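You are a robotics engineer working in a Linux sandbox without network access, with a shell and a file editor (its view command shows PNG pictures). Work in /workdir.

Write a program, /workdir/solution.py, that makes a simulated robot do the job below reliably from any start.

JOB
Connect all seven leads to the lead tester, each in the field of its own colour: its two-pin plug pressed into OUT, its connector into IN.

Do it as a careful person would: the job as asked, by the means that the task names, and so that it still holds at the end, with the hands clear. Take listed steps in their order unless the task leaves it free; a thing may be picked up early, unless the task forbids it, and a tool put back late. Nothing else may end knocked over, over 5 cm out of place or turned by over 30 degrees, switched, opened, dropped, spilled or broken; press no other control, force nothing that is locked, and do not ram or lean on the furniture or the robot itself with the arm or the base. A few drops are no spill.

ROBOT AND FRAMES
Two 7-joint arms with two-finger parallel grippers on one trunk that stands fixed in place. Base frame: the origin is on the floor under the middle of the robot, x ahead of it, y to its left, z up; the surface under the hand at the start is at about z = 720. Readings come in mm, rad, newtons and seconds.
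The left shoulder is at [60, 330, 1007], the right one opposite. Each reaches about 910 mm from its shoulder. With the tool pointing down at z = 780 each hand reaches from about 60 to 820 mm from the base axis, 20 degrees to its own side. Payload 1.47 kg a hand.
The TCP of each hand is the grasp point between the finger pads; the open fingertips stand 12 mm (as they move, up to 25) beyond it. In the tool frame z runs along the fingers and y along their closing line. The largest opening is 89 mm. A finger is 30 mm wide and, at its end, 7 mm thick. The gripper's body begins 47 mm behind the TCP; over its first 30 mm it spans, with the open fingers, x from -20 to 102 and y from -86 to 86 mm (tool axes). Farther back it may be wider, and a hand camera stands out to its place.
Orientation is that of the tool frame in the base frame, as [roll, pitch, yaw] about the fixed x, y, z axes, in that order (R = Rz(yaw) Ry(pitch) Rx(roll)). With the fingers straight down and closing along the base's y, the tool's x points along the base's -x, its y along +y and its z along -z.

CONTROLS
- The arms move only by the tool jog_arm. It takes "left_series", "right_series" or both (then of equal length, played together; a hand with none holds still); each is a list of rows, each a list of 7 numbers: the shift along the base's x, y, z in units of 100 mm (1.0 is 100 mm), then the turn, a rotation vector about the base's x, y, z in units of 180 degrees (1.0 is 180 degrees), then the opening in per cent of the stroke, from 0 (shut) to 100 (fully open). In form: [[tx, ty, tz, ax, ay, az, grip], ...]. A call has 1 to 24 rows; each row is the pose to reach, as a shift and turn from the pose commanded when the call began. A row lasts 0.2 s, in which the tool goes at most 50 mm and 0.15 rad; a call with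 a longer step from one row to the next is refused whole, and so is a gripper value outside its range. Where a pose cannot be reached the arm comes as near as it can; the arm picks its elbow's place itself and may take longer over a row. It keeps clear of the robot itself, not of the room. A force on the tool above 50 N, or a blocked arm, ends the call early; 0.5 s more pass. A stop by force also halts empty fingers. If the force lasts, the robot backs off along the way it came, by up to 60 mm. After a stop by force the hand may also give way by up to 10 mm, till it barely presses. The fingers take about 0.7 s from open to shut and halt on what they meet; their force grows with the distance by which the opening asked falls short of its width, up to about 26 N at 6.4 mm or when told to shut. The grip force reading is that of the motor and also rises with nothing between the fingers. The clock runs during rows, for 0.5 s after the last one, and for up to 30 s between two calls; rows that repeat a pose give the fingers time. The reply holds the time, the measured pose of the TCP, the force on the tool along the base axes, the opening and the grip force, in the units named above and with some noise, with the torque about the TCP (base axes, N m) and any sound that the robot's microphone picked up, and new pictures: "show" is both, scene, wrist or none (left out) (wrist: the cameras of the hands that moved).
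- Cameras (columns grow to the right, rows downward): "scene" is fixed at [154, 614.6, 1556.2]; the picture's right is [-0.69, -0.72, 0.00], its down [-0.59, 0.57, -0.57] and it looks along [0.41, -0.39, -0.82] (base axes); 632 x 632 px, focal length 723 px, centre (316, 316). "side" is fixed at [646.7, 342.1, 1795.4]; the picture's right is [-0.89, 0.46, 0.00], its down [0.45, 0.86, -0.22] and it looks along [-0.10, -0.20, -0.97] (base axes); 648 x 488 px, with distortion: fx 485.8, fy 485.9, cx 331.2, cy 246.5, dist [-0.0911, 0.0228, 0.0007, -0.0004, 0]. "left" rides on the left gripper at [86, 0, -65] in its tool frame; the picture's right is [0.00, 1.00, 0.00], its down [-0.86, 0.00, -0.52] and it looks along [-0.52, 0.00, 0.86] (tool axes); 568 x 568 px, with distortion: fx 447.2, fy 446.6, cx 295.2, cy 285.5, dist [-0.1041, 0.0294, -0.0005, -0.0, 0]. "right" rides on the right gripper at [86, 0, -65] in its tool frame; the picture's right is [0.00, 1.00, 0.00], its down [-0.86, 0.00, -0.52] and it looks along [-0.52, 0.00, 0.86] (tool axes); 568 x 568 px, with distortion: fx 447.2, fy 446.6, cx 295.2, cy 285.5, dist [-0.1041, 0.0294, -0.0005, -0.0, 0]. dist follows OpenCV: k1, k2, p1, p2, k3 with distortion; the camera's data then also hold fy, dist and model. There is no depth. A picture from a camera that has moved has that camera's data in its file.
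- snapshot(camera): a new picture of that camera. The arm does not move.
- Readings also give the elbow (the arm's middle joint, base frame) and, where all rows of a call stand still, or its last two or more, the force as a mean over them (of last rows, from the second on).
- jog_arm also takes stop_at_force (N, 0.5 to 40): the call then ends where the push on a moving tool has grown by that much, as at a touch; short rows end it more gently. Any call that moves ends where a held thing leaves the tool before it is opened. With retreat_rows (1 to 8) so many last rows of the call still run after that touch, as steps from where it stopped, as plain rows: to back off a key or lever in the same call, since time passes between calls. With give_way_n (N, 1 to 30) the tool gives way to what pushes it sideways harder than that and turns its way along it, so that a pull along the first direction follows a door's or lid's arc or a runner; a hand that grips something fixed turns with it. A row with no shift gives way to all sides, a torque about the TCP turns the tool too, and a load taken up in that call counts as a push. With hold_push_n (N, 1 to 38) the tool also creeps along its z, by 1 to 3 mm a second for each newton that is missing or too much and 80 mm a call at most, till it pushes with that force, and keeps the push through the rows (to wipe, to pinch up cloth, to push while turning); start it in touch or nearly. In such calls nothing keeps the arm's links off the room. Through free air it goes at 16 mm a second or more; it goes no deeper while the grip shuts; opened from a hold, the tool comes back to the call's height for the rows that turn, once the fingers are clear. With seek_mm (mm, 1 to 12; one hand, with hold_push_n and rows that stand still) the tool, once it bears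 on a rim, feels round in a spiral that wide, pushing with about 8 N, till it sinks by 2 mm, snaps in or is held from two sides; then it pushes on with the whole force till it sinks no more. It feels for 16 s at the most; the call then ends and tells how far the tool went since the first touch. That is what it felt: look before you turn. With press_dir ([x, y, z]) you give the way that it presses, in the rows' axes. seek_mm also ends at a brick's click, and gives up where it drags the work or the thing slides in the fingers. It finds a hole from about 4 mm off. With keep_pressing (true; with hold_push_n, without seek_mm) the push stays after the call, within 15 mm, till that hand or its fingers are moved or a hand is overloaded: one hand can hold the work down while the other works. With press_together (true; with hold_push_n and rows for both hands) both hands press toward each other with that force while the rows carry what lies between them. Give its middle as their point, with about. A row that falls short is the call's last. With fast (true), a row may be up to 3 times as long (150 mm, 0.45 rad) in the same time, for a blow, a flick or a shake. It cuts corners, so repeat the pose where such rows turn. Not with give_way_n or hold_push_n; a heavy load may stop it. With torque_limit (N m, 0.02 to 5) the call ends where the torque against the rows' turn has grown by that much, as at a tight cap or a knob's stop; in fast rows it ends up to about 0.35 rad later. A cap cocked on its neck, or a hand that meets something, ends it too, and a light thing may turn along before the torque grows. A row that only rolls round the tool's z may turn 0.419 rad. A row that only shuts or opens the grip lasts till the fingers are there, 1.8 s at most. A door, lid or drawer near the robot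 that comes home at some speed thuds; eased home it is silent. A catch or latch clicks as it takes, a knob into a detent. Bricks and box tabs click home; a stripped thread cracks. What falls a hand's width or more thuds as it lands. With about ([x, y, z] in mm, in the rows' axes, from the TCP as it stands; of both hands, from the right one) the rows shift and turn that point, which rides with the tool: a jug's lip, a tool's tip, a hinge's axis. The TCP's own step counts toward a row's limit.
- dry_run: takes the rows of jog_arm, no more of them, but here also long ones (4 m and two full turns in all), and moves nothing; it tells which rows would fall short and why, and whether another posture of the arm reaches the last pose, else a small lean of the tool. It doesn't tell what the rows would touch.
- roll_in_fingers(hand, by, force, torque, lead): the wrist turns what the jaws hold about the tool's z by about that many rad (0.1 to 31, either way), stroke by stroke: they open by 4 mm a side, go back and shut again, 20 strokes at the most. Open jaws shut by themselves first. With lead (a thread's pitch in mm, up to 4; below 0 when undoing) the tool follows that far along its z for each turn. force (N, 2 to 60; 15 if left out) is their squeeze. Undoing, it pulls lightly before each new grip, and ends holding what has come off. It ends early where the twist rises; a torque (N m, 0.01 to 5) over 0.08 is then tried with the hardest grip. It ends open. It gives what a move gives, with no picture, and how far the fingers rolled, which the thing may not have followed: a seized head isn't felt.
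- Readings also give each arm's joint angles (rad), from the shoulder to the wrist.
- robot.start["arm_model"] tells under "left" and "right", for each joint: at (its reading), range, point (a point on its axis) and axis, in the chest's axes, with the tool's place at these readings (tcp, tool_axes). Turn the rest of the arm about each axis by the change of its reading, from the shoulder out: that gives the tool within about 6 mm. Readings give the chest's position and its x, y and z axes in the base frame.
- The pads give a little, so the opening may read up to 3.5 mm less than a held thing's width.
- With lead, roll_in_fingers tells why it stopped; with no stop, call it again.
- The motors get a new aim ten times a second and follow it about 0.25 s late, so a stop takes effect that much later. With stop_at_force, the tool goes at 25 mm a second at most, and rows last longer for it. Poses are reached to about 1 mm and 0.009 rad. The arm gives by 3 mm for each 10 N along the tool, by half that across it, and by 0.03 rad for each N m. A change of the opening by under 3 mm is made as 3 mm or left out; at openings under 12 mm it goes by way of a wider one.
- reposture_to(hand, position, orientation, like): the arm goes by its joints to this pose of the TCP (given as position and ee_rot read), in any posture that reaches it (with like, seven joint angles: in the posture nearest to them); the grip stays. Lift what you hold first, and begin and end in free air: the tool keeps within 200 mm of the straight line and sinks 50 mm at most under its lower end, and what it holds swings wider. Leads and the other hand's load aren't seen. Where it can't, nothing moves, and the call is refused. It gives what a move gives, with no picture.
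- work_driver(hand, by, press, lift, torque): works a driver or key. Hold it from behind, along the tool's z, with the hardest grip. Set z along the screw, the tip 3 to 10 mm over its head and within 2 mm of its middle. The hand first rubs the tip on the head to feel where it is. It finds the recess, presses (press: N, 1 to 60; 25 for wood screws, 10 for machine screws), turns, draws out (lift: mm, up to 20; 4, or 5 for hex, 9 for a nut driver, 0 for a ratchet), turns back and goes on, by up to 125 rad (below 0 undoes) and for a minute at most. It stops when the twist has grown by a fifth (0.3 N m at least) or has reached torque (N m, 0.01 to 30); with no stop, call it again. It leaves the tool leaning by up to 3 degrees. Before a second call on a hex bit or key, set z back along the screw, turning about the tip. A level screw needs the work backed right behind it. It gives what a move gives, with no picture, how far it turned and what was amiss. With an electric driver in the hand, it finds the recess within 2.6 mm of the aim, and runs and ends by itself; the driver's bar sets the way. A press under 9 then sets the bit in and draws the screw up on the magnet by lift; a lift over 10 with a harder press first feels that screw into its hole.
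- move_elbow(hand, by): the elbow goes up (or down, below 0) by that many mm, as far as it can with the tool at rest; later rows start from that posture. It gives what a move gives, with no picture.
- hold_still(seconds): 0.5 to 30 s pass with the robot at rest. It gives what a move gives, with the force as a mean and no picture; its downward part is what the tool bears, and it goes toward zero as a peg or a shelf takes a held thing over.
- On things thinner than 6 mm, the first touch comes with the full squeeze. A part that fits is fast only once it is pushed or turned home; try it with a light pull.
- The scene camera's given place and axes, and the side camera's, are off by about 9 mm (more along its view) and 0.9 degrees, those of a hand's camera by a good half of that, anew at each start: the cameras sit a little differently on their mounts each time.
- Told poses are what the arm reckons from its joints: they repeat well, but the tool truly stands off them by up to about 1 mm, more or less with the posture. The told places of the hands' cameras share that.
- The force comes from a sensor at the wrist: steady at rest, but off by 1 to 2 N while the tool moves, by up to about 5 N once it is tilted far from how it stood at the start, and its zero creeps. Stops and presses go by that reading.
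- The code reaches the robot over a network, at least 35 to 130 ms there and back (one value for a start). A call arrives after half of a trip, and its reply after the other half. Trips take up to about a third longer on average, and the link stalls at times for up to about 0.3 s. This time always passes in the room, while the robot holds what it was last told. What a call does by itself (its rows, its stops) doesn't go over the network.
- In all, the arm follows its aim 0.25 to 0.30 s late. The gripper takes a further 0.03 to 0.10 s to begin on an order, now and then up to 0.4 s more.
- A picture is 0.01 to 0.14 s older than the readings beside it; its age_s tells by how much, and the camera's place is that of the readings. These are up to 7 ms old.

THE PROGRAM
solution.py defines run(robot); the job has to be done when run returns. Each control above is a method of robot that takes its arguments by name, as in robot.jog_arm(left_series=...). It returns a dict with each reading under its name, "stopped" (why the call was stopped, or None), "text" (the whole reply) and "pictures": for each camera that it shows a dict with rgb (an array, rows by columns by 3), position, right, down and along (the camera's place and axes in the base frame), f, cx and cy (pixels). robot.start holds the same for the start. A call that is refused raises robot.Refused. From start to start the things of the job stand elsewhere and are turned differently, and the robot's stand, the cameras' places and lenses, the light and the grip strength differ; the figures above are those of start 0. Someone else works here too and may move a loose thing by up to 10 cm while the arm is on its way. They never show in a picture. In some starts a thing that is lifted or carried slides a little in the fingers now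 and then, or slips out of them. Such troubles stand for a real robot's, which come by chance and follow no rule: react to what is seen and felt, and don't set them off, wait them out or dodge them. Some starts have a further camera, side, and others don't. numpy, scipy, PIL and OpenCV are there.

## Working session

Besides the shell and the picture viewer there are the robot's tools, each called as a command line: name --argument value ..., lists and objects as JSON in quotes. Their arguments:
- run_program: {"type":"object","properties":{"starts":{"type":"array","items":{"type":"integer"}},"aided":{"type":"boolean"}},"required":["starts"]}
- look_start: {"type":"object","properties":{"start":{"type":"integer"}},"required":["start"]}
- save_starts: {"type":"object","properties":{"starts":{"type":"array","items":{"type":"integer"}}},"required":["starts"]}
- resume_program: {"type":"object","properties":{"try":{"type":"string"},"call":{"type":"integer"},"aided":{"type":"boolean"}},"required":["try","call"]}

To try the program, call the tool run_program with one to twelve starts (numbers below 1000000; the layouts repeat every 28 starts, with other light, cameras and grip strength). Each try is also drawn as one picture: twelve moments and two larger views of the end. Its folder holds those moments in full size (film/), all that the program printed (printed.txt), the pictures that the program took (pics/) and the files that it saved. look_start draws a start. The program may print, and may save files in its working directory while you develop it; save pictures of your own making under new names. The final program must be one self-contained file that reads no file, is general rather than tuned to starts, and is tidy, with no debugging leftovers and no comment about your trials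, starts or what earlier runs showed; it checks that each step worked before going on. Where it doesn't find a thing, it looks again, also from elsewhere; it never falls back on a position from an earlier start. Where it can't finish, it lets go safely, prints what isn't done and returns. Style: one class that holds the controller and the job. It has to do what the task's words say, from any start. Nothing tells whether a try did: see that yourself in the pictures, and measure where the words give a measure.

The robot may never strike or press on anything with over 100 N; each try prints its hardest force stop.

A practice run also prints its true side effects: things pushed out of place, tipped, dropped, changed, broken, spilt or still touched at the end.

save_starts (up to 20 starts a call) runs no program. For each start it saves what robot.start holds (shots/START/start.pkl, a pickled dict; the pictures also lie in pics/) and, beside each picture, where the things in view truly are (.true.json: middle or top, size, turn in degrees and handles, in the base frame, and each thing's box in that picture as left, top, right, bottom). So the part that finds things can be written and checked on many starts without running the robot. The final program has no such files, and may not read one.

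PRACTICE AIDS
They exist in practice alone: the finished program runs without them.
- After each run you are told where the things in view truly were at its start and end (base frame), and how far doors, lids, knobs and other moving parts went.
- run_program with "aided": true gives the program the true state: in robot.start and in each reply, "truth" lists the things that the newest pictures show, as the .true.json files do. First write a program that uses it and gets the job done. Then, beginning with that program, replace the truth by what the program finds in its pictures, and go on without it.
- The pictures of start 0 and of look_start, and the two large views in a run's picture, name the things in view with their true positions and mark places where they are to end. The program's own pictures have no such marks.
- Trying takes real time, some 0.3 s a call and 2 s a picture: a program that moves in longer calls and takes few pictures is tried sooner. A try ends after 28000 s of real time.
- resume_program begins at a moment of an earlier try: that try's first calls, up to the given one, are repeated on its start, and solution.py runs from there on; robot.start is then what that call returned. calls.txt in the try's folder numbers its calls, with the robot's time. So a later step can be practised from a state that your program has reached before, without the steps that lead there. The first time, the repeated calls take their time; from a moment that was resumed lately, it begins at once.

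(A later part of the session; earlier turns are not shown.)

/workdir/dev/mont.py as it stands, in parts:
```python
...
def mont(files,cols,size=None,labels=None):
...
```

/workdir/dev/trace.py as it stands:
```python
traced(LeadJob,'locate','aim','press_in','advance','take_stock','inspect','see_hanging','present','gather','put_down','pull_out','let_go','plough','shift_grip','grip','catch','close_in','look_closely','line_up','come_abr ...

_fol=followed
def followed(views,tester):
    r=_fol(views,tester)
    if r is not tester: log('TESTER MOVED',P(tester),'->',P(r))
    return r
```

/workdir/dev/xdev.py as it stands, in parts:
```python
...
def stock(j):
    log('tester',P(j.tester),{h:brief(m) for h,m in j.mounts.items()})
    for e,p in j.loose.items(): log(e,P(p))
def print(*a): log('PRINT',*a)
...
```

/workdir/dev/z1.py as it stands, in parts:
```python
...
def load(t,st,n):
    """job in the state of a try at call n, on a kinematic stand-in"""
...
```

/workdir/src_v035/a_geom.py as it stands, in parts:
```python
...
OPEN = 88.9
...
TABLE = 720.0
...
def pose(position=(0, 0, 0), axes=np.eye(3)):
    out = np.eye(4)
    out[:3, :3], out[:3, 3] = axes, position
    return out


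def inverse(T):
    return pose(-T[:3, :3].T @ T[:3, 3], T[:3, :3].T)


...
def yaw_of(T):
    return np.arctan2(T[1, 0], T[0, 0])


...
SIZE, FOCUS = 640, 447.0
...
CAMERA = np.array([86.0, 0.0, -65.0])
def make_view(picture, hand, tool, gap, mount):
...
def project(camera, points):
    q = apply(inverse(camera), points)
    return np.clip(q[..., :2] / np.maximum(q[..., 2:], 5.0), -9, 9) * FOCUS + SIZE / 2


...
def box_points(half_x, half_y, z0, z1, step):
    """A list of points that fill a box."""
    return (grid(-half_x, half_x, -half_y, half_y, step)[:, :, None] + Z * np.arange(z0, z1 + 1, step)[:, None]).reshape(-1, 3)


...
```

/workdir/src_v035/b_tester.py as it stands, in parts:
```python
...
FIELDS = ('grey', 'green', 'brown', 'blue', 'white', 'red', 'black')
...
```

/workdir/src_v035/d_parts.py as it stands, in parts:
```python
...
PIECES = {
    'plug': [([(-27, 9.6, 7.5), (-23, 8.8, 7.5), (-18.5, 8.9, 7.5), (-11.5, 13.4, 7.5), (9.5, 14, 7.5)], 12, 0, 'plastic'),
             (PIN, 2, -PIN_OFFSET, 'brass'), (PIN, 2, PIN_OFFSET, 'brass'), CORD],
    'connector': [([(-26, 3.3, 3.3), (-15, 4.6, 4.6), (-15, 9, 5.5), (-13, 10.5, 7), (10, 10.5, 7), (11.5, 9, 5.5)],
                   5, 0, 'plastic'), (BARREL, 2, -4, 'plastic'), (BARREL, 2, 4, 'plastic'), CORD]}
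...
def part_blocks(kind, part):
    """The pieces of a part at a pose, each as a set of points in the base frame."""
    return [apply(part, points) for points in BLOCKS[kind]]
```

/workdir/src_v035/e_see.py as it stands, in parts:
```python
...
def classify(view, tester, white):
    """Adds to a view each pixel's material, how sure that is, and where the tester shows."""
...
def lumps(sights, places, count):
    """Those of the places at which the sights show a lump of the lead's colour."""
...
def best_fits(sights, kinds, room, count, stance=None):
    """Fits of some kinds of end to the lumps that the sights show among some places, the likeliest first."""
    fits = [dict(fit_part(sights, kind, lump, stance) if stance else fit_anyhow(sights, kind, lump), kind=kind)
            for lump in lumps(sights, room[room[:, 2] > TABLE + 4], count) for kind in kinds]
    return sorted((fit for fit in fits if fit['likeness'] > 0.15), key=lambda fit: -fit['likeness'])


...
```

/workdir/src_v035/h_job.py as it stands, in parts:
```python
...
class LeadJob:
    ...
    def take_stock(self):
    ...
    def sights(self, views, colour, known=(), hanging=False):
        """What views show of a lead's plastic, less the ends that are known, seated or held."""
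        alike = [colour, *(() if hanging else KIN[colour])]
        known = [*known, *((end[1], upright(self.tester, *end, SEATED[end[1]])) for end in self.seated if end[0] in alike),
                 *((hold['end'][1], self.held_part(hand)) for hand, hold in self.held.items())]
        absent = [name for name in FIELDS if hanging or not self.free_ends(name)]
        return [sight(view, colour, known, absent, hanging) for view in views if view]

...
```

```bash
cd /workdir; ls runs/036_start314/pics | wc -l; ls runs/036_start314/pics | head -8; cat runs/036_start314/pics/996_right.json; cat dev/mont.py; python - <<'E'
import sys,glob,cv2,os
sys.path.insert(0,'dev'); from mont import mont
fs=sorted(glob.glob('runs/036_start314/pics/*.png'),key=lambda f:int(os.path.basename(f).split('_')[0]))
print([os.path.basename(f)[:-4] for f in fs if 540<int(os.path.basename(f).split('_')[0])<640])
E
```

```text
596
000_left.json
000_left.png
000_right.json
000_right.png
000_scene.json
000_scene.png
000_side.json
000_side.png
{"position": [292.0, 17.9, 1124.7], "right": [0.4221, 0.9065, -0.0038], "down": [0.7785, -0.3603, 0.514], "along": [0.4646, -0.2199, -0.8578], "f": 447.2, "cx": 295.2, "cy": 285.5, "fy": 446.6, "dist": [-0.1041, 0.0294, -0.0005, -0.0, 0], "model": "radial", "age_s": 0.039}import sys,cv2,numpy as np,os
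def mont(files,cols,size=None,labels=None):
    ims=[cv2.imread(f) if isinstance(f,str) else f for f in files]
    ims=[i if i is not None else np.zeros((100,100,3),np.uint8) for i in ims]
    if size: ims=[cv2.resize(i,(size,int(size*i.shape[0]/i.shape[1])),interpolation=cv2.INTER_AREA if size<i.shape[1] else cv2.INTER_CUBIC) for i in ims]
    h=max(i.shape[0] for i in ims); w=max(i.shape[1] for i in ims)
    rows=(len(ims)+cols-1)//cols
    out=np.zeros((rows*h,cols*w,3),np.uint8)
    for k,i in enumerate(ims):
        r,c=divmod(k,cols); out[r*h:r*h+i.shape[0],c*w:c*w+i.shape[1]]=i
        lab=labels[k] if labels else (files[k][-28:] if isinstance(files[k],str) else '')
        cv2.putText(out,lab,(c*w+3,r*h+14),cv2.FONT_HERSHEY_SIMPLEX,0.45,(0,255,255),1)
    return out
if __name__=='__main__':
    cv2.imwrite(sys.argv[1],mont(sys.argv[4:],int(sys.argv[2]),int(sys.argv[3]) or None))
['548_right', '552_right', '575_right', '577_right', '579_right', '583_left', '585_left', '587_left', '589_left', '592_right', '594_right', '596_right', '598_right', '600_right', '603_right', '607_left', '609_left', '611_left', '613_left', '616_right', '618_right', '620_right', '622_right', '624_right', '626_right', '630_left', '632_left', '634_left', '636_left', '639_right']
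```

```bash
cd /workdir; cat > dev/pm.py <<'E'
# pm.py cols size TRY:START n|a-b ... -> montage of a final-form try's pictures
import sys,glob,cv2,os,numpy as np
sys.path.insert(0,'/workdir/dev'); from mont import mont
cols,size=int(sys.argv[1]),int(sys.argv[2]); fs=[];names=[]
for a in sys.argv[3:]:
    if ':' in a: t,s=a.split(':'); allf=sorted(glob.glob(f'/workdir/runs/{t}_start{s}/pics/*.png'),key=lambda f:int(os.path.basename(f).split('_')[0])); num=[int(os.path.basename(f).split('_')[0]) for f in allf]; continue
    if '-' in a: lo,hi=map(int,a.split('-')); sel=[f for f,n in zip(allf,num) if lo<=n<=hi]
    else: sel=[[f for f,n in zip(allf,num) if n<=int(a)][-1]]
    fs+=sel; names+=[s+':'+os.path.basename(f)[:-4] for f in sel]
cv2.imwrite('/workdir/view/a.png',mont([(255*(cv2.imread(f)/255.)**0.8).astype(np.uint8) for f in fs],cols,size,names))
E
python dev/pm.py 4 380 036:314 575-603 609 613
```

```text
(no output)
```

View /workdir/view/a.png

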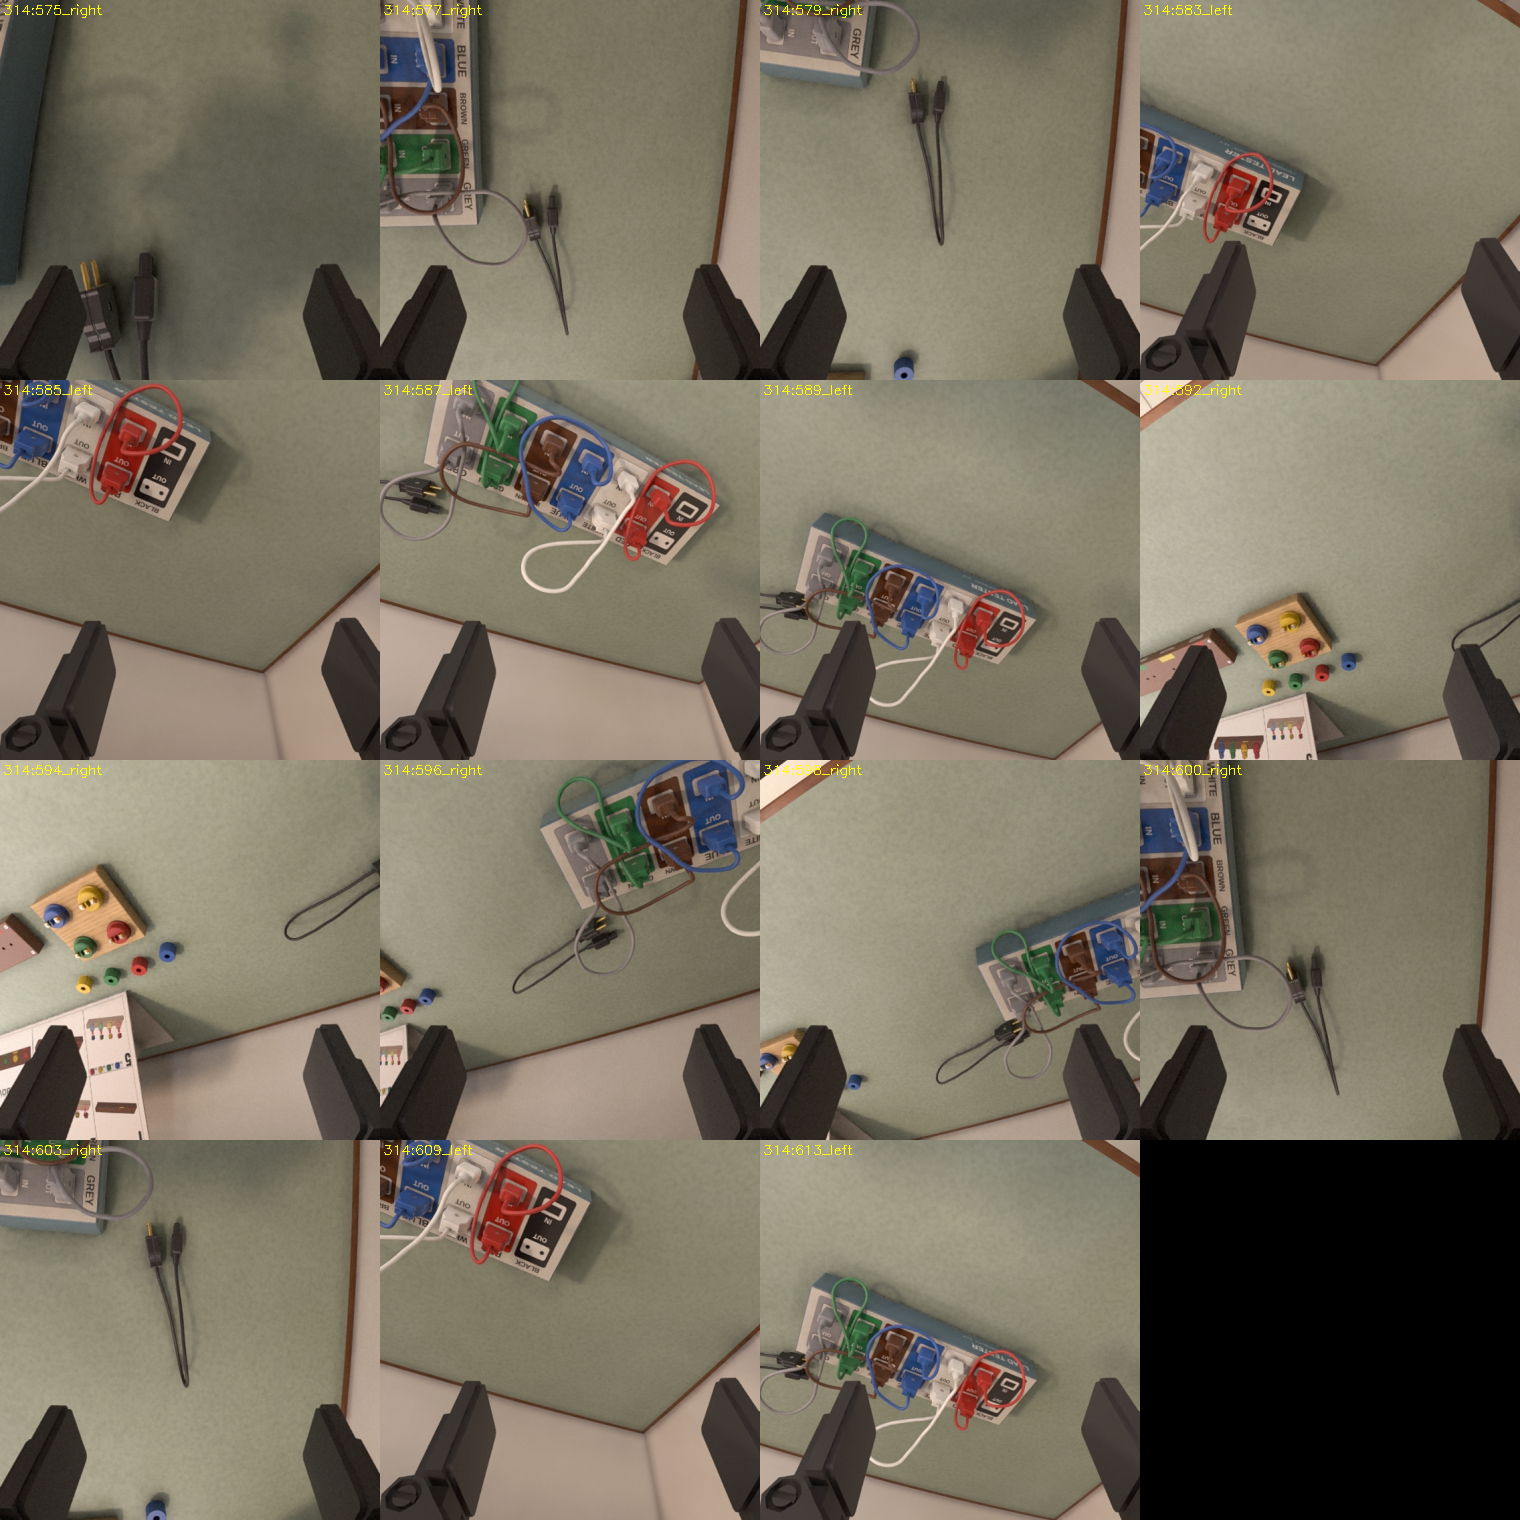

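```bash
cd /workdir; cat > dev/fp.py <<'E'
# exec -> Try('036',314): .job (after take_stock replayed from the pictures), .view(n)
import sys,glob,os,json,pickle
exec(''.join(open(f).read() for f in sorted(glob.glob('/workdir/src/[a-h]*.py'))))
sys.path.insert(0,'/workdir/dev'); from mont import mont
CAMAX=np.array([[0,1,0],[-0.86,0,-0.52],[-0.52,0,0.86]]).T
_u,_,_v=np.linalg.svd(CAMAX); CAMT=pose(CAMERA,_u@_v)
class Try:
    def __init__(s,t,st):
        s.d=f'/workdir/runs/{t}_start{st}'; s.st=st
        s.files={int(os.path.basename(f).split('_')[0]):f for f in glob.glob(s.d+'/pics/*.png') if not os.path.basename(f).startswith('000')}
        s.nums=sorted(s.files)
        class R: start=pickle.load(open(f'/workdir/shots/{st%28}/start.pkl','rb'))
        j=s.job=LeadJob(R); 
        c=s.d+'/stock.pkl'
        if os.path.exists(c): vars(j).update(pickle.load(open(c,'rb'))); return
        it=iter(s.nums)
        j.visit=lambda *a,**k: True
        j.look=lambda hand: s.view(next(it),raw=True)
        j.take_stock(); del j.visit,j.look
        pickle.dump({k:v for k,v in vars(j).items() if k not in('robot','now')},open(c,'wb'))
    def view(s,n,raw=False,gap=OPEN):
        f=s.files[n]; p=json.load(open(f[:-3]+'json')); p['rgb']=cv2.imread(f)[...,::-1]; hand=f[:-4].split('_')[-1]; j=s.job
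        u,_,vt=np.linalg.svd(np.array([p[k] for k in('right','down','along')],float).T)
        v=make_view(p,hand,pose(p['position'],u@vt)@inverse(CAMT),gap,j.mounts[hand]); v['n']=n
        return v if raw else classify(v,j.tester,j.whites[hand])
def show(views,colour,job,parts=(),name='a',crop=None,size=400):
    ims=[]
    for v in views:
        s=job.sights([v],colour)[0]; a=v['rgb'][...,::-1].copy()
        for kind,part in parts:
            for b in part_blocks(kind,part): cv2.polylines(a,[cv2.convexHull(project(v['pose'],b).round().astype(np.int32))],True,(0,255,255),1)
        b=np.dstack([127+127*s['maps'][...,0]]*2+[127+127*s['maps'].max(-1)]).astype(np.uint8)
        if crop is not None:
            u,w=project(v['pose'],crop); r=int(70*FOCUS/np.linalg.norm(v['pose'][:3,3]-crop)); a,b=(cv2.getRectSubPix(i,(2*r,2*r),(float(u),float(w))) for i in(a,b))
        ims+=[a,b]
    cv2.imwrite(f'/workdir/view/{name}.png',mont(ims,4,size,[str(v.get('n')) for v in views for _ in 'ab']))
E
cat > /tmp/t1.py <<'E'
exec(open('/workdir/dev/fp.py').read())
T=Try('036',314); j=T.job
print(j.tester[:3,3],np.degrees(yaw_of(j.tester)),j.whites,{e:p[:3,3].round() for e,p in j.loose.items()})
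j.seated={(c,k) for c in FIELDS[:-1] for k in PIECES}
vs=[T.view(n) for n in (575,577,579,596)]
show(vs,'black',j,crop=np.array([705,-75,730.]))
E
python /tmp/t1.py
```

```text
[598.96444325 117.89842816 775.42628212] -1.9874162205191548 {'left': array([ 5.142761  ,  0.14563543, -0.19592291], dtype=float32), 'right': array([ 5.0079784 ,  0.14772466, -0.21676478], dtype=float32)} {('grey', 'plug'): array([ 723., -157.,  728.]), ('grey', 'connector'): array([ 772., -176.,  727.]), ('green', 'plug'): array([676., 265., 728.]), ('green', 'connector'): array([727., 262., 727.]), ('brown', 'plug'): array([738., 152., 728.]), ('brown', 'connector'): array([790., 150., 727.]), ('blue', 'plug'): array([425., 294., 728.]), ('blue', 'connector'): array([470., 268., 727.]), ('white', 'plug'): array([400., -54., 728.]), ('white', 'connector'): array([450., -69., 727.]), ('red', 'plug'): array([805., 231., 728.]), ('red', 'connector'): array([853., 250., 727.]), ('black', 'plug'): array([700., -49., 728.]), ('black', 'connector'): array([753., -51., 727.])}
```

View /workdir/view/a.png

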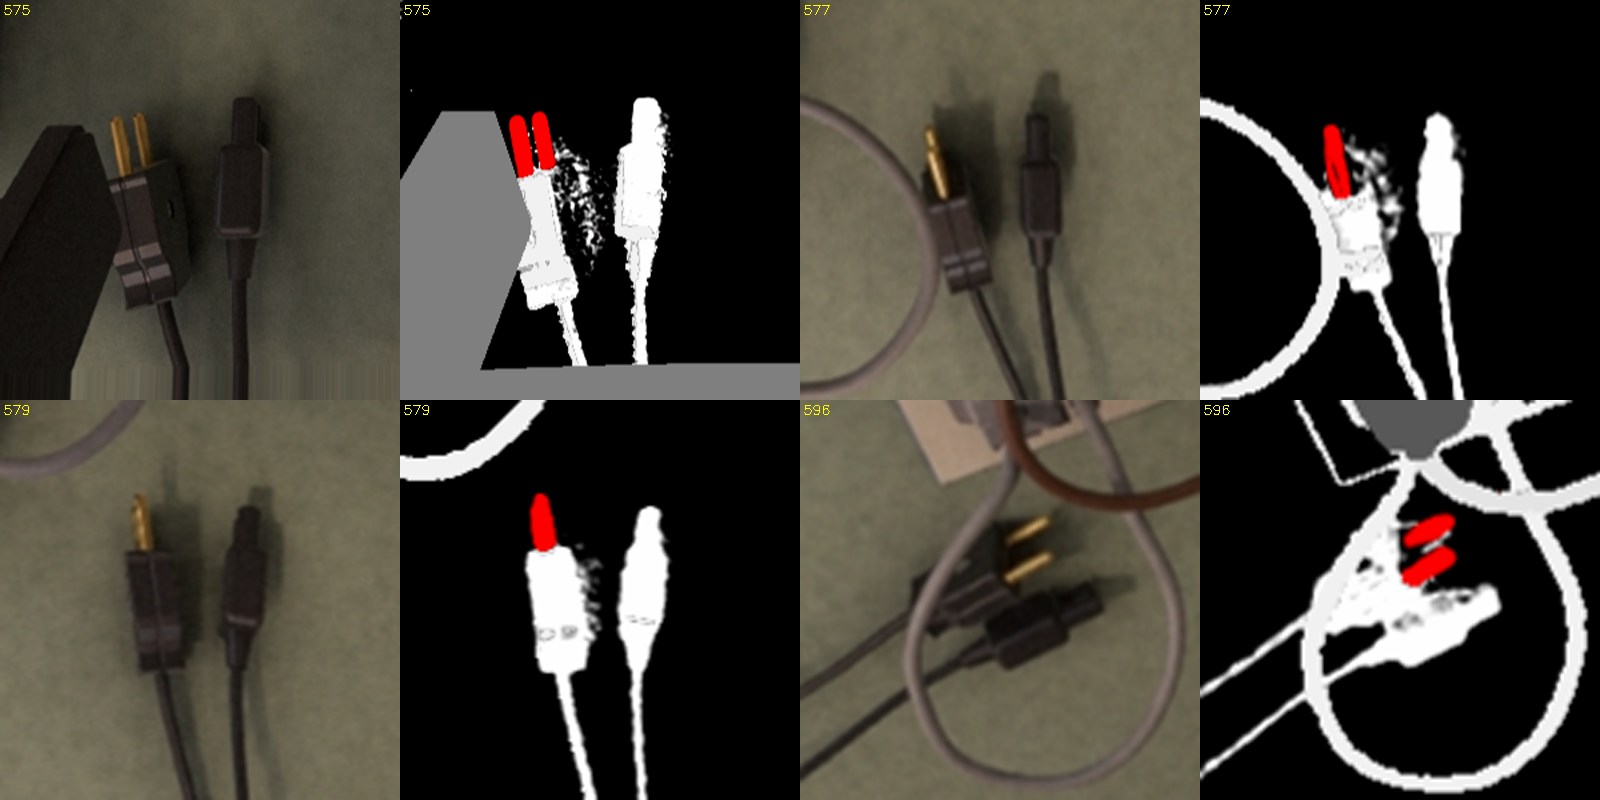

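```bash
cd /workdir; cat > /tmp/t1.py <<'E'
exec(open('/workdir/dev/fp.py').read())
import time
T=Try('036',314); j=T.job
j.seated={(c,k) for c in FIELDS[:-1] for k in PIECES}
guess=np.array([753,-51,720.])
for ns,room in (((577,579),box_points(260, 320, 8, 90, 6) + guess),((583,585,587,589,592,594,596,598),box_points(370, 600, 8, 120, 7) + (610, 80, TABLE))):
    vs=[T.view(n) for n in ns]; s=j.sights(vs,'black')
    print([p.round() for p in lumps(s,room[room[:,2]>TABLE+4],12)])
    t=time.time(); print([(f['kind'],f['pose'][:3,3].round(),round(f['likeness'],2)) for f in best_fits(s,['plug','connector'],room,4)],time.time()-t)
show([T.view(n) for n in (577,579,587,596)],'black',j)
E
python /tmp/t1.py
```

```text
[array([943.,  73., 782.]), array([985., 109., 728.]), array([967.,  91., 752.]), array([925.,  55., 806.]), array([973., -23., 746.]), array([967.,  67., 752.]), array([943.,  -5., 782.]), array([985.,  79., 728.]), array([967.,   7., 752.]), array([943.,  49., 782.]), array([973., -77., 746.]), array([985.,  49., 728.])]
[] 2.037179708480835
[array([982., 355., 735.]), array([968., 131., 742.]), array([982., 530., 735.]), array([947., 131., 756.]), array([961., 348., 749.]), array([982., 383., 735.]), array([982., 460., 735.]), array([982., 502., 735.]), array([ 982., -135.,  735.]), array([688., -86., 742.]), array([870., 117., 812.]), array([849., 117., 826.])]
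[] 4.547437429428101
```

View /workdir/view/a.png

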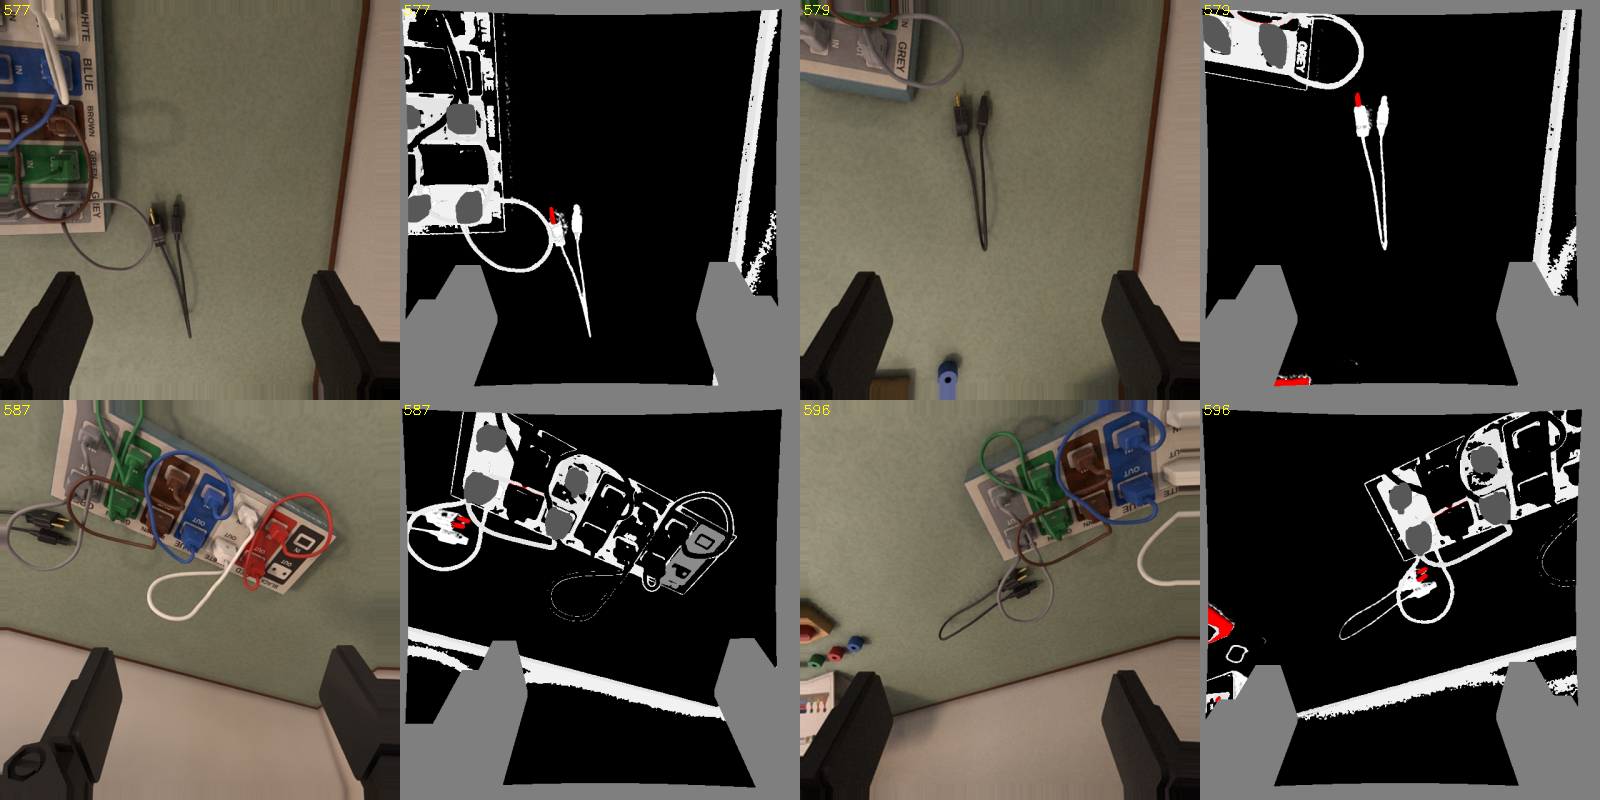

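View /workdir/runs/036_start329/film.png

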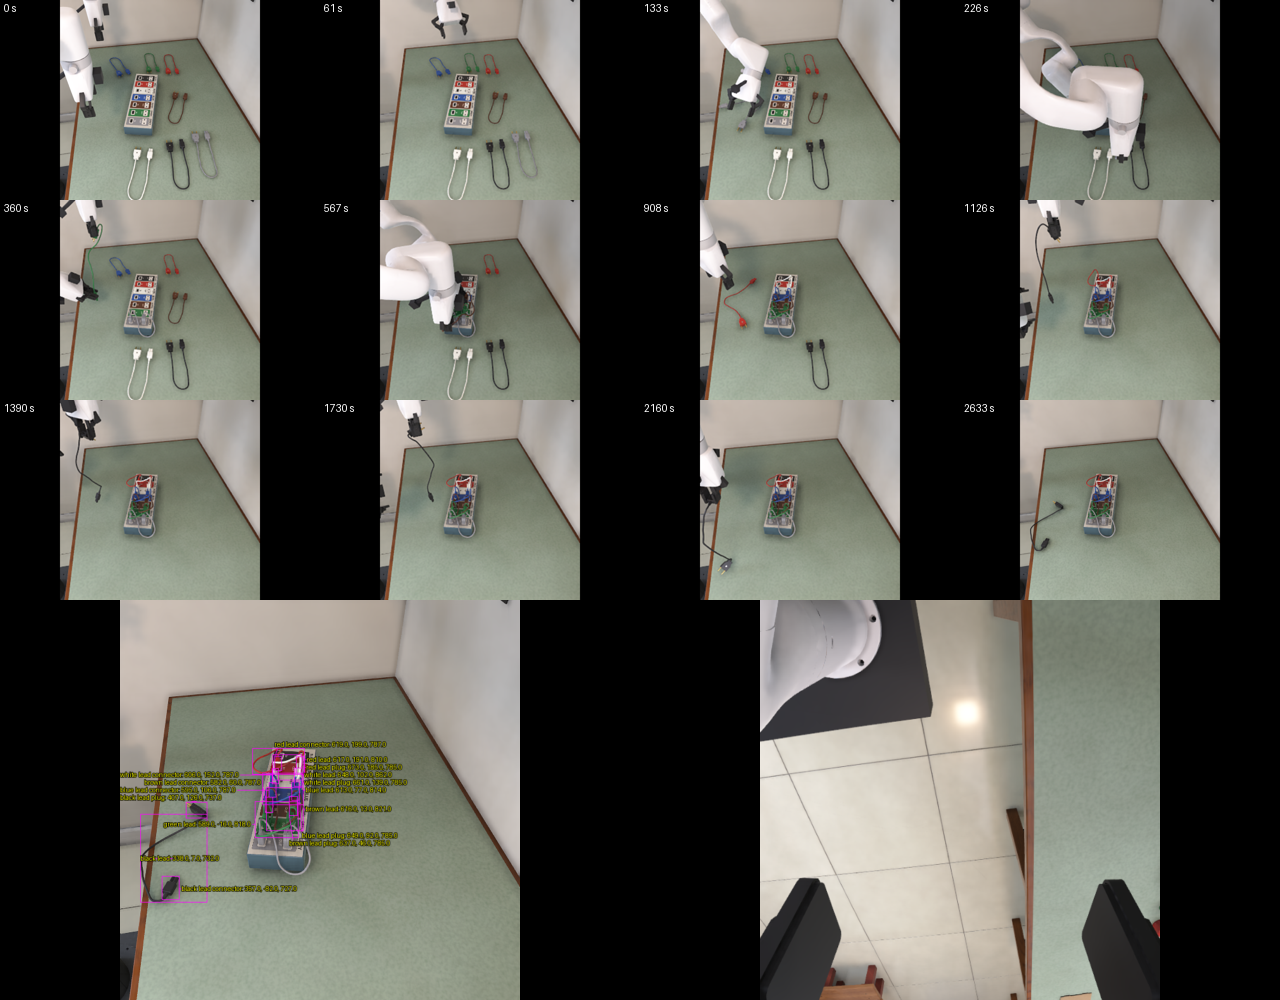

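```bash
cd /workdir; cat runs/036_start329/printed.txt | head -5; ls runs/036_start329/pics | grep png | sort -n | awk -F_ '$1>540' | sed 's/.png//' | tr '\n' ' '; cat dev/r1.py; cat dev/xdev.py
```

```text
black setback: the fingers have not got it
black setback: the fingers have not got it
black setback: the fingers have not got it
black setback: stopped in row 7 (left hand): the force on the tool passed its limit at 58 N (the readings are from after the stop); the commanded pose is now the measured one
black setback: stopped in row 5 (left hand): the force on the tool passed its limit at 57 N (the readings are from after the stop); the commanded pose is now the measured one
544_right 559_right 561_right 565_left 575_left 577_left 580_left 581_right 585_right 586_left 588_right 604_left 622_left 624_left 626_left 628_left 630_left 632_left 652_left 654_left 656_left 658_left 660_left 661_right 665_right 666_left 670_left 672_left 674_left 675_right 680_right 681_left 683_right 697_left 699_left 701_left 703_left 705_left 706_right 710_right 711_left 715_left 717_left 719_left 720_right 725_right 726_left 728_right 747_left 749_left 751_left 760_left 762_left 764_left 766_left 768_left 769_right 773_right 774_left 780_left 782_left 784_left 785_right 789_right 790_left 792_right 806_left 808_left 810_left 811_right 815_right 816_left 820_left 822_left 824_left 825_right 829_right 830_left 832_right 859_left 861_left 865_left 867_left 869_left 873_right 875_right 879_left 891_left 893_left 895_left 896_right 900_right 901_left 903_right 925_right 927_right 929_right 931_right 933_right 934_left 936_left 937_right 940_right 942_right 944_right 945_left 947_left 948_right 959_right 961_right 965_right 974_right 976_right 978_right 979_left 981_left 982_right 985_right 987_right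 989_right 990_left 992_left 993_right 1005_right 1009_right 1011_right 1019_right 1021_right 1023_right 1025_right 1027_right 1028_left 1030_left 1031_right 1035_right 1037_right 1039_right 1041_right 1043_right 1045_right 1047_right 1048_left 1050_left 1051_right 1057_right 1059_right 1061_right 1063_right 1065_right 1067_right 1069_right 1070_left 1074_left 1075_right 1081_right 1083_right 1085_right 1087_right 1089_right 1090_left 1092_left 1093_right 1097_right 1099_right 1101_right 1103_right 1105_right 1107_right 1109_right 1110_left 1112_left 1113_right 1117_right 1119_right 1121_right 1123_right 1125_right 1126_left 1128_left 1129_right 1140_right 1142_right 1146_left 1148_left 1152_right 1154_right 1158_left 1168_left 1170_left 1172_left 1174_left 1176_left 1177_right 1181_right 1182_left 1189_left 1191_left 1193_left 1195_left 1197_left 1198_right 1202_right 1203_left 1205_right 1239_right 1241_right 1246_left 1248_left 1250_left 1252_left 1254_left 1256_left 1258_left 1263_right 1267_right 1271_right 1279_right 1281_right 1283_right 1284_left 1287_left 1288_right 1292_right 1294_right 1296_right 1297_left 1299_left 1300_right 1304_right 1306_right 1308_right 1310_right 1312_right 1313_left 1315_left 1316_right 1326_right 1328_right 1332_left 1334_left 1338_right 1340_right def run(robot):
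    j=resumed(robot,'028_start0',280)
    try:
        j._colour='brown'
        j.attempt(j.advance,'brown'); scene(j)
        if ('brown','plug') in j.seated: j.attempt(j.advance,'brown'); scene(j)
    except Exception: log(traceback.format_exc())
    keep(j); log('END',j.undone())

import time,pickle,builtins,traceback,os
_log=open('log.txt','w')
np.set_printoptions(precision=1,suppress=True,linewidth=250)
def log(*a): builtins.print(*a,file=_log,flush=True)
def P(T): return f"{T[:3,3]} x={np.round(T[:3,0]*100).astype(int)} z={np.round(T[:3,2]*100).astype(int)}"
def brief(a):
    try: return brief0(a)
    except Exception: return '?'
def brief0(a):
    if isinstance(a,np.ndarray) and a.shape==(4,4): return '<'+P(a)+'>'
    if isinstance(a,dict):
        if 'maps' in a: return 's'
        if 'likeness' in a: return f"fit(like={a['likeness']:.2f} score={a['score']:.0f} {P(a['pose'])})"
        return 'view' if 'rgb' in a else a['hand']+str(a.get('end','')) if 'pick' not in a else 'plan('+a['hand']+' '+a['end'][1]+('' if a['seating'] else '~')+' pick '+P(a['pick'])+' grip '+P(a['grip'])+f" w={a['width']} cost={a['cost']:.1f}"+(' place '+str(a['place']) if 'place' in a else '')+')'
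    if isinstance(a,(list,tuple)):
        if len(a) and isinstance(a[0],dict) and 'rgb' in a[0]: return f'{len(a)}views'
        if len(a) and isinstance(a[0],tuple) and len(a[0])==3 and isinstance(a[0][0],list): return 'legs'
        return '('+','.join(map(brief,a))+')'
    if isinstance(a,float): return f'{a:.2f}'
    if isinstance(a,np.ndarray) and a.size>20: return 'array'
    return str(a)
class Spy:
    def __init__(s,robot,n=0): s.r=robot; s.n=n; s.start=robot.start; s.Refused=robot.Refused; s.truth={}; s.t0=time.time()
    def __getattr__(s,name):
        def call(**kw):
            t=time.time(); s.n+=1
            try: r=getattr(s.r,name)(**kw)
            except s.r.Refused as e: log(f'#{s.n} {name} REFUSED {e}'); raise
            if r.get('truth'): s.truth={x['name']:x for x in r['truth']}
            h=kw.get('hand') or ('left' if 'left_series' in kw else 'right' if 'right_series' in kw else None)
            if name=='hold_still' and kw['seconds']>2: log(f"    #{s.n} hold t={r['time_s']:.0f} real={time.time()-t:.1f}")
            if h and name!='dry_run':
                extra=[l for l in r['text'].split('\n') if not l.startswith(('left','right','chest','time_s'))]
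                log(f"    #{s.n} {name[:3]} {h[0]} n={len(kw.get(h+'_series',[]))} t={r['time_s']:.0f} real={time.time()-t:.1f}/{time.time()-s.t0:.0f} p={r[h+'_position']} F={r[h+'_ft_force']} gap={r[h+'_finger_gap']} q={r[h+'_joint angles']}",*extra)
            return r
        return call
def traced(cls,*names):
    for name in names:
        def wrap(f,name=name):
            def g(s,*a,**k):
                log(f'>{name}',*map(brief,a)); t=time.time()
                try: r=f(s,*a,**k)
                except Setback as e: log(f'<{name} SETBACK {e}'); raise
                if r is not None: log(f'<{name}',brief(r),f'[{time.time()-t:.1f}s]')
                return r
            return g
        if hasattr(cls,name): setattr(cls,name,wrap(getattr(cls,name)))
_look=LeadJob.look
def look(s,hand):
    v=_look(s,hand); n=s.robot.n
    pickle.dump({**{k:v[k] for k in ('rgb','outside','told','pose','hand','tool','gap')},'truth':list(s.robot.truth.values()),'tester':s.tester,'white':s.whites.get(hand)},open(f'v{n:03d}_{hand[0]}.pkl','wb'))
    c=getattr(s,'_colour',None)
    log(f'    #{n} look {hand}',*[f"{k}:{t['centre']} yaw {t['yaw']} tilt {t.get('tilt')}" for k in ('plug','connector') for t in [s.robot.truth.get(f'{c} lead {k}')] if t],*[f"inhand {h[0]} {np.round(apply(inverse(s.held_part(h)),t['centre']))}" for h,o in s.held.items() for t in [s.robot.truth.get('%s lead %s'%o['end'])] if t])
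    return v
LeadJob.look=look
SKIP=('robot','now','chains','recent')
def keep(s): pickle.dump({k:v for k,v in vars(s).items() if k not in SKIP},open(f'state{s.robot.n:03d}.pkl','wb')); log(f'STATE {s.robot.n}')
_put=LeadJob.advance
def advance(s,colour):
    s._colour=colour; keep(s); return _put(s,colour)
LeadJob.advance=advance
_bf=best_fits
def best_fits(*a):
    r=_bf(*a); log('      fits',len(a[0]),a[4:],*[f['kind'][0]+brief(f) for f in r[:2]]); return r
_pol=polished
def polished(*a):
    r=_pol(*a); log('      polished',len(a[0]),P(r)); return r
exec(open('/workdir/dev/trace.py').read())
def resumed(robot,d,n):
    j=LeadJob(Spy(robot,n)); vars(j).update(pickle.load(open(f'/workdir/runs/{d}/state{n:03d}.pkl','rb')))
    j.recent={}; j.chains={h:arm_chain(pickle.load(open(f"/workdir/shots/{int(d.split('start')[1])%28}/start.pkl",'rb')) if 'arm_model' not in robot.start else robot.start,h) for h in HANDS}
    return j
def stock(j):
    log('tester',P(j.tester),{h:brief(m) for h,m in j.mounts.items()})
    for e,p in j.loose.items(): log(e,P(p))
def print(*a): log('PRINT',*a)
def scene(j,cam='scene'):
    r=j.robot.snapshot(camera=cam)['pictures'][cam]['rgb']; pickle.dump({'rgb':cv2.resize(r,(640,640))},open(f'v{j.robot.n:03d}_s.pkl','wb'))
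```

```bash
cd /workdir; python dev/pm.py 5 310 036:329 622 626 628 630 632 660 661 665 666 675 680 681 683 705 706 710 711 720 725 726 728 747 749 751 768; awk '$1>=622 && $1<=760' runs/036_start329/calls.txt | awk '{printf "%s:%s:%s ", $1,$2,substr($4,1,3)}'
```

```text
622:1321.4:rep 623:1322.2:jog 624:1322.2:sna 625:1322.5:sna 626:1326.0:jog 627:1326.0:sna 628:1327.5:jog 629:1328.9:jog 630:1330.1:jog 631:1330.8:jog 632:1331.8:jog 633:1333.1:jog 634:1334.5:jog 635:1335.9:jog 636:1336.7:jog 637:1338.8:rep 638:1342.0:jog 639:1348.4:rep 640:1349.3:jog 641:1349.4:sna 642:1350.5:hol 643:1350.5:sna 644:1357.1:hol 645:1357.2:sna 646:1358.2:hol 647:1358.2:sna 648:1359.5:hol 649:1359.6:sna 650:1359.7:sna 651:1360.8:jog 652:1366.8:rep 653:1367.6:jog 654:1367.7:sna 655:1367.8:sna 656:1372.0:jog 657:1378.0:rep 658:1379.8:jog 659:1379.8:sna 660:1380.9:hol 661:1380.9:sna 662:1382.2:hol 663:1382.3:sna 664:1382.4:sna 665:1383.5:jog 666:1389.5:rep 667:1390.3:jog 668:1390.3:sna 669:1390.5:sna 670:1393.7:jog 671:1393.8:sna 672:1395.4:jog 673:1396.9:jog 674:1398.1:jog 675:1398.9:jog 676:1399.8:jog 677:1401.0:jog 678:1402.4:jog 679:1403.8:jog 680:1404.5:jog 681:1406.7:rep 682:1415.9:jog 683:1436.7:jog 684:1438.4:jog 685:1439.6:jog 686:1440.9:jog 687:1442.7:jog 688:1443.9:jog 689:1445.0:jog 690:1445.1:sna 691:1449.2:jog 692:1449.2:sna 693:1457.7:jog 694:1457.8:sna 695:1459.6:jog 696:1461.2:jog 697:1462.3:jog 698:1467.3:jog 699:1469.1:jog 700:1475.5:rep 701:1476.4:jog 702:1476.5:sna 703:1477.5:hol 704:1477.6:sna 705:1484.2:hol 706:1484.2:sna 707:1485.3:hol 708:1485.3:sna 709:1486.6:hol 710:1486.7:sna 711:1486.8:sna 712:1487.9:jog 713:1493.9:rep 714:1494.7:jog 715:1494.7:sna 716:1494.9:sna 717:1501.0:jog 718:1502.2:rep 719:1503.6:rep 720:1509.7:rep 721:1510.8:jog 722:1510.8:sna 723:1511.9:hol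 724:1511.9:sna 725:1513.2:hol 726:1513.2:sna 727:1513.3:sna 728:1514.4:jog 729:1520.5:rep 730:1521.3:jog 731:1521.3:sna 732:1521.5:sna 733:1524.6:jog 734:1524.7:sna 735:1526.2:jog 736:1527.4:jog 737:1528.6:jog 738:1529.3:jog 739:1530.3:jog 740:1531.5:jog 741:1532.9:jog 742:1534.1:jog 743:1536.2:rep 744:1541.0:jog 745:1547.4:rep 746:1548.4:jog 747:1548.4:sna 748:1549.8:hol 749:1549.8:sna 750:1551.1:hol 751:1551.1:sna 752:1551.2:sna 753:1552.4:jog 754:1558.4:rep 755:1559.2:jog 756:1559.2:sna 757:1559.4:sna 758:1564.6:jog 759:1570.8:rep 760:1571.8:jog 
```

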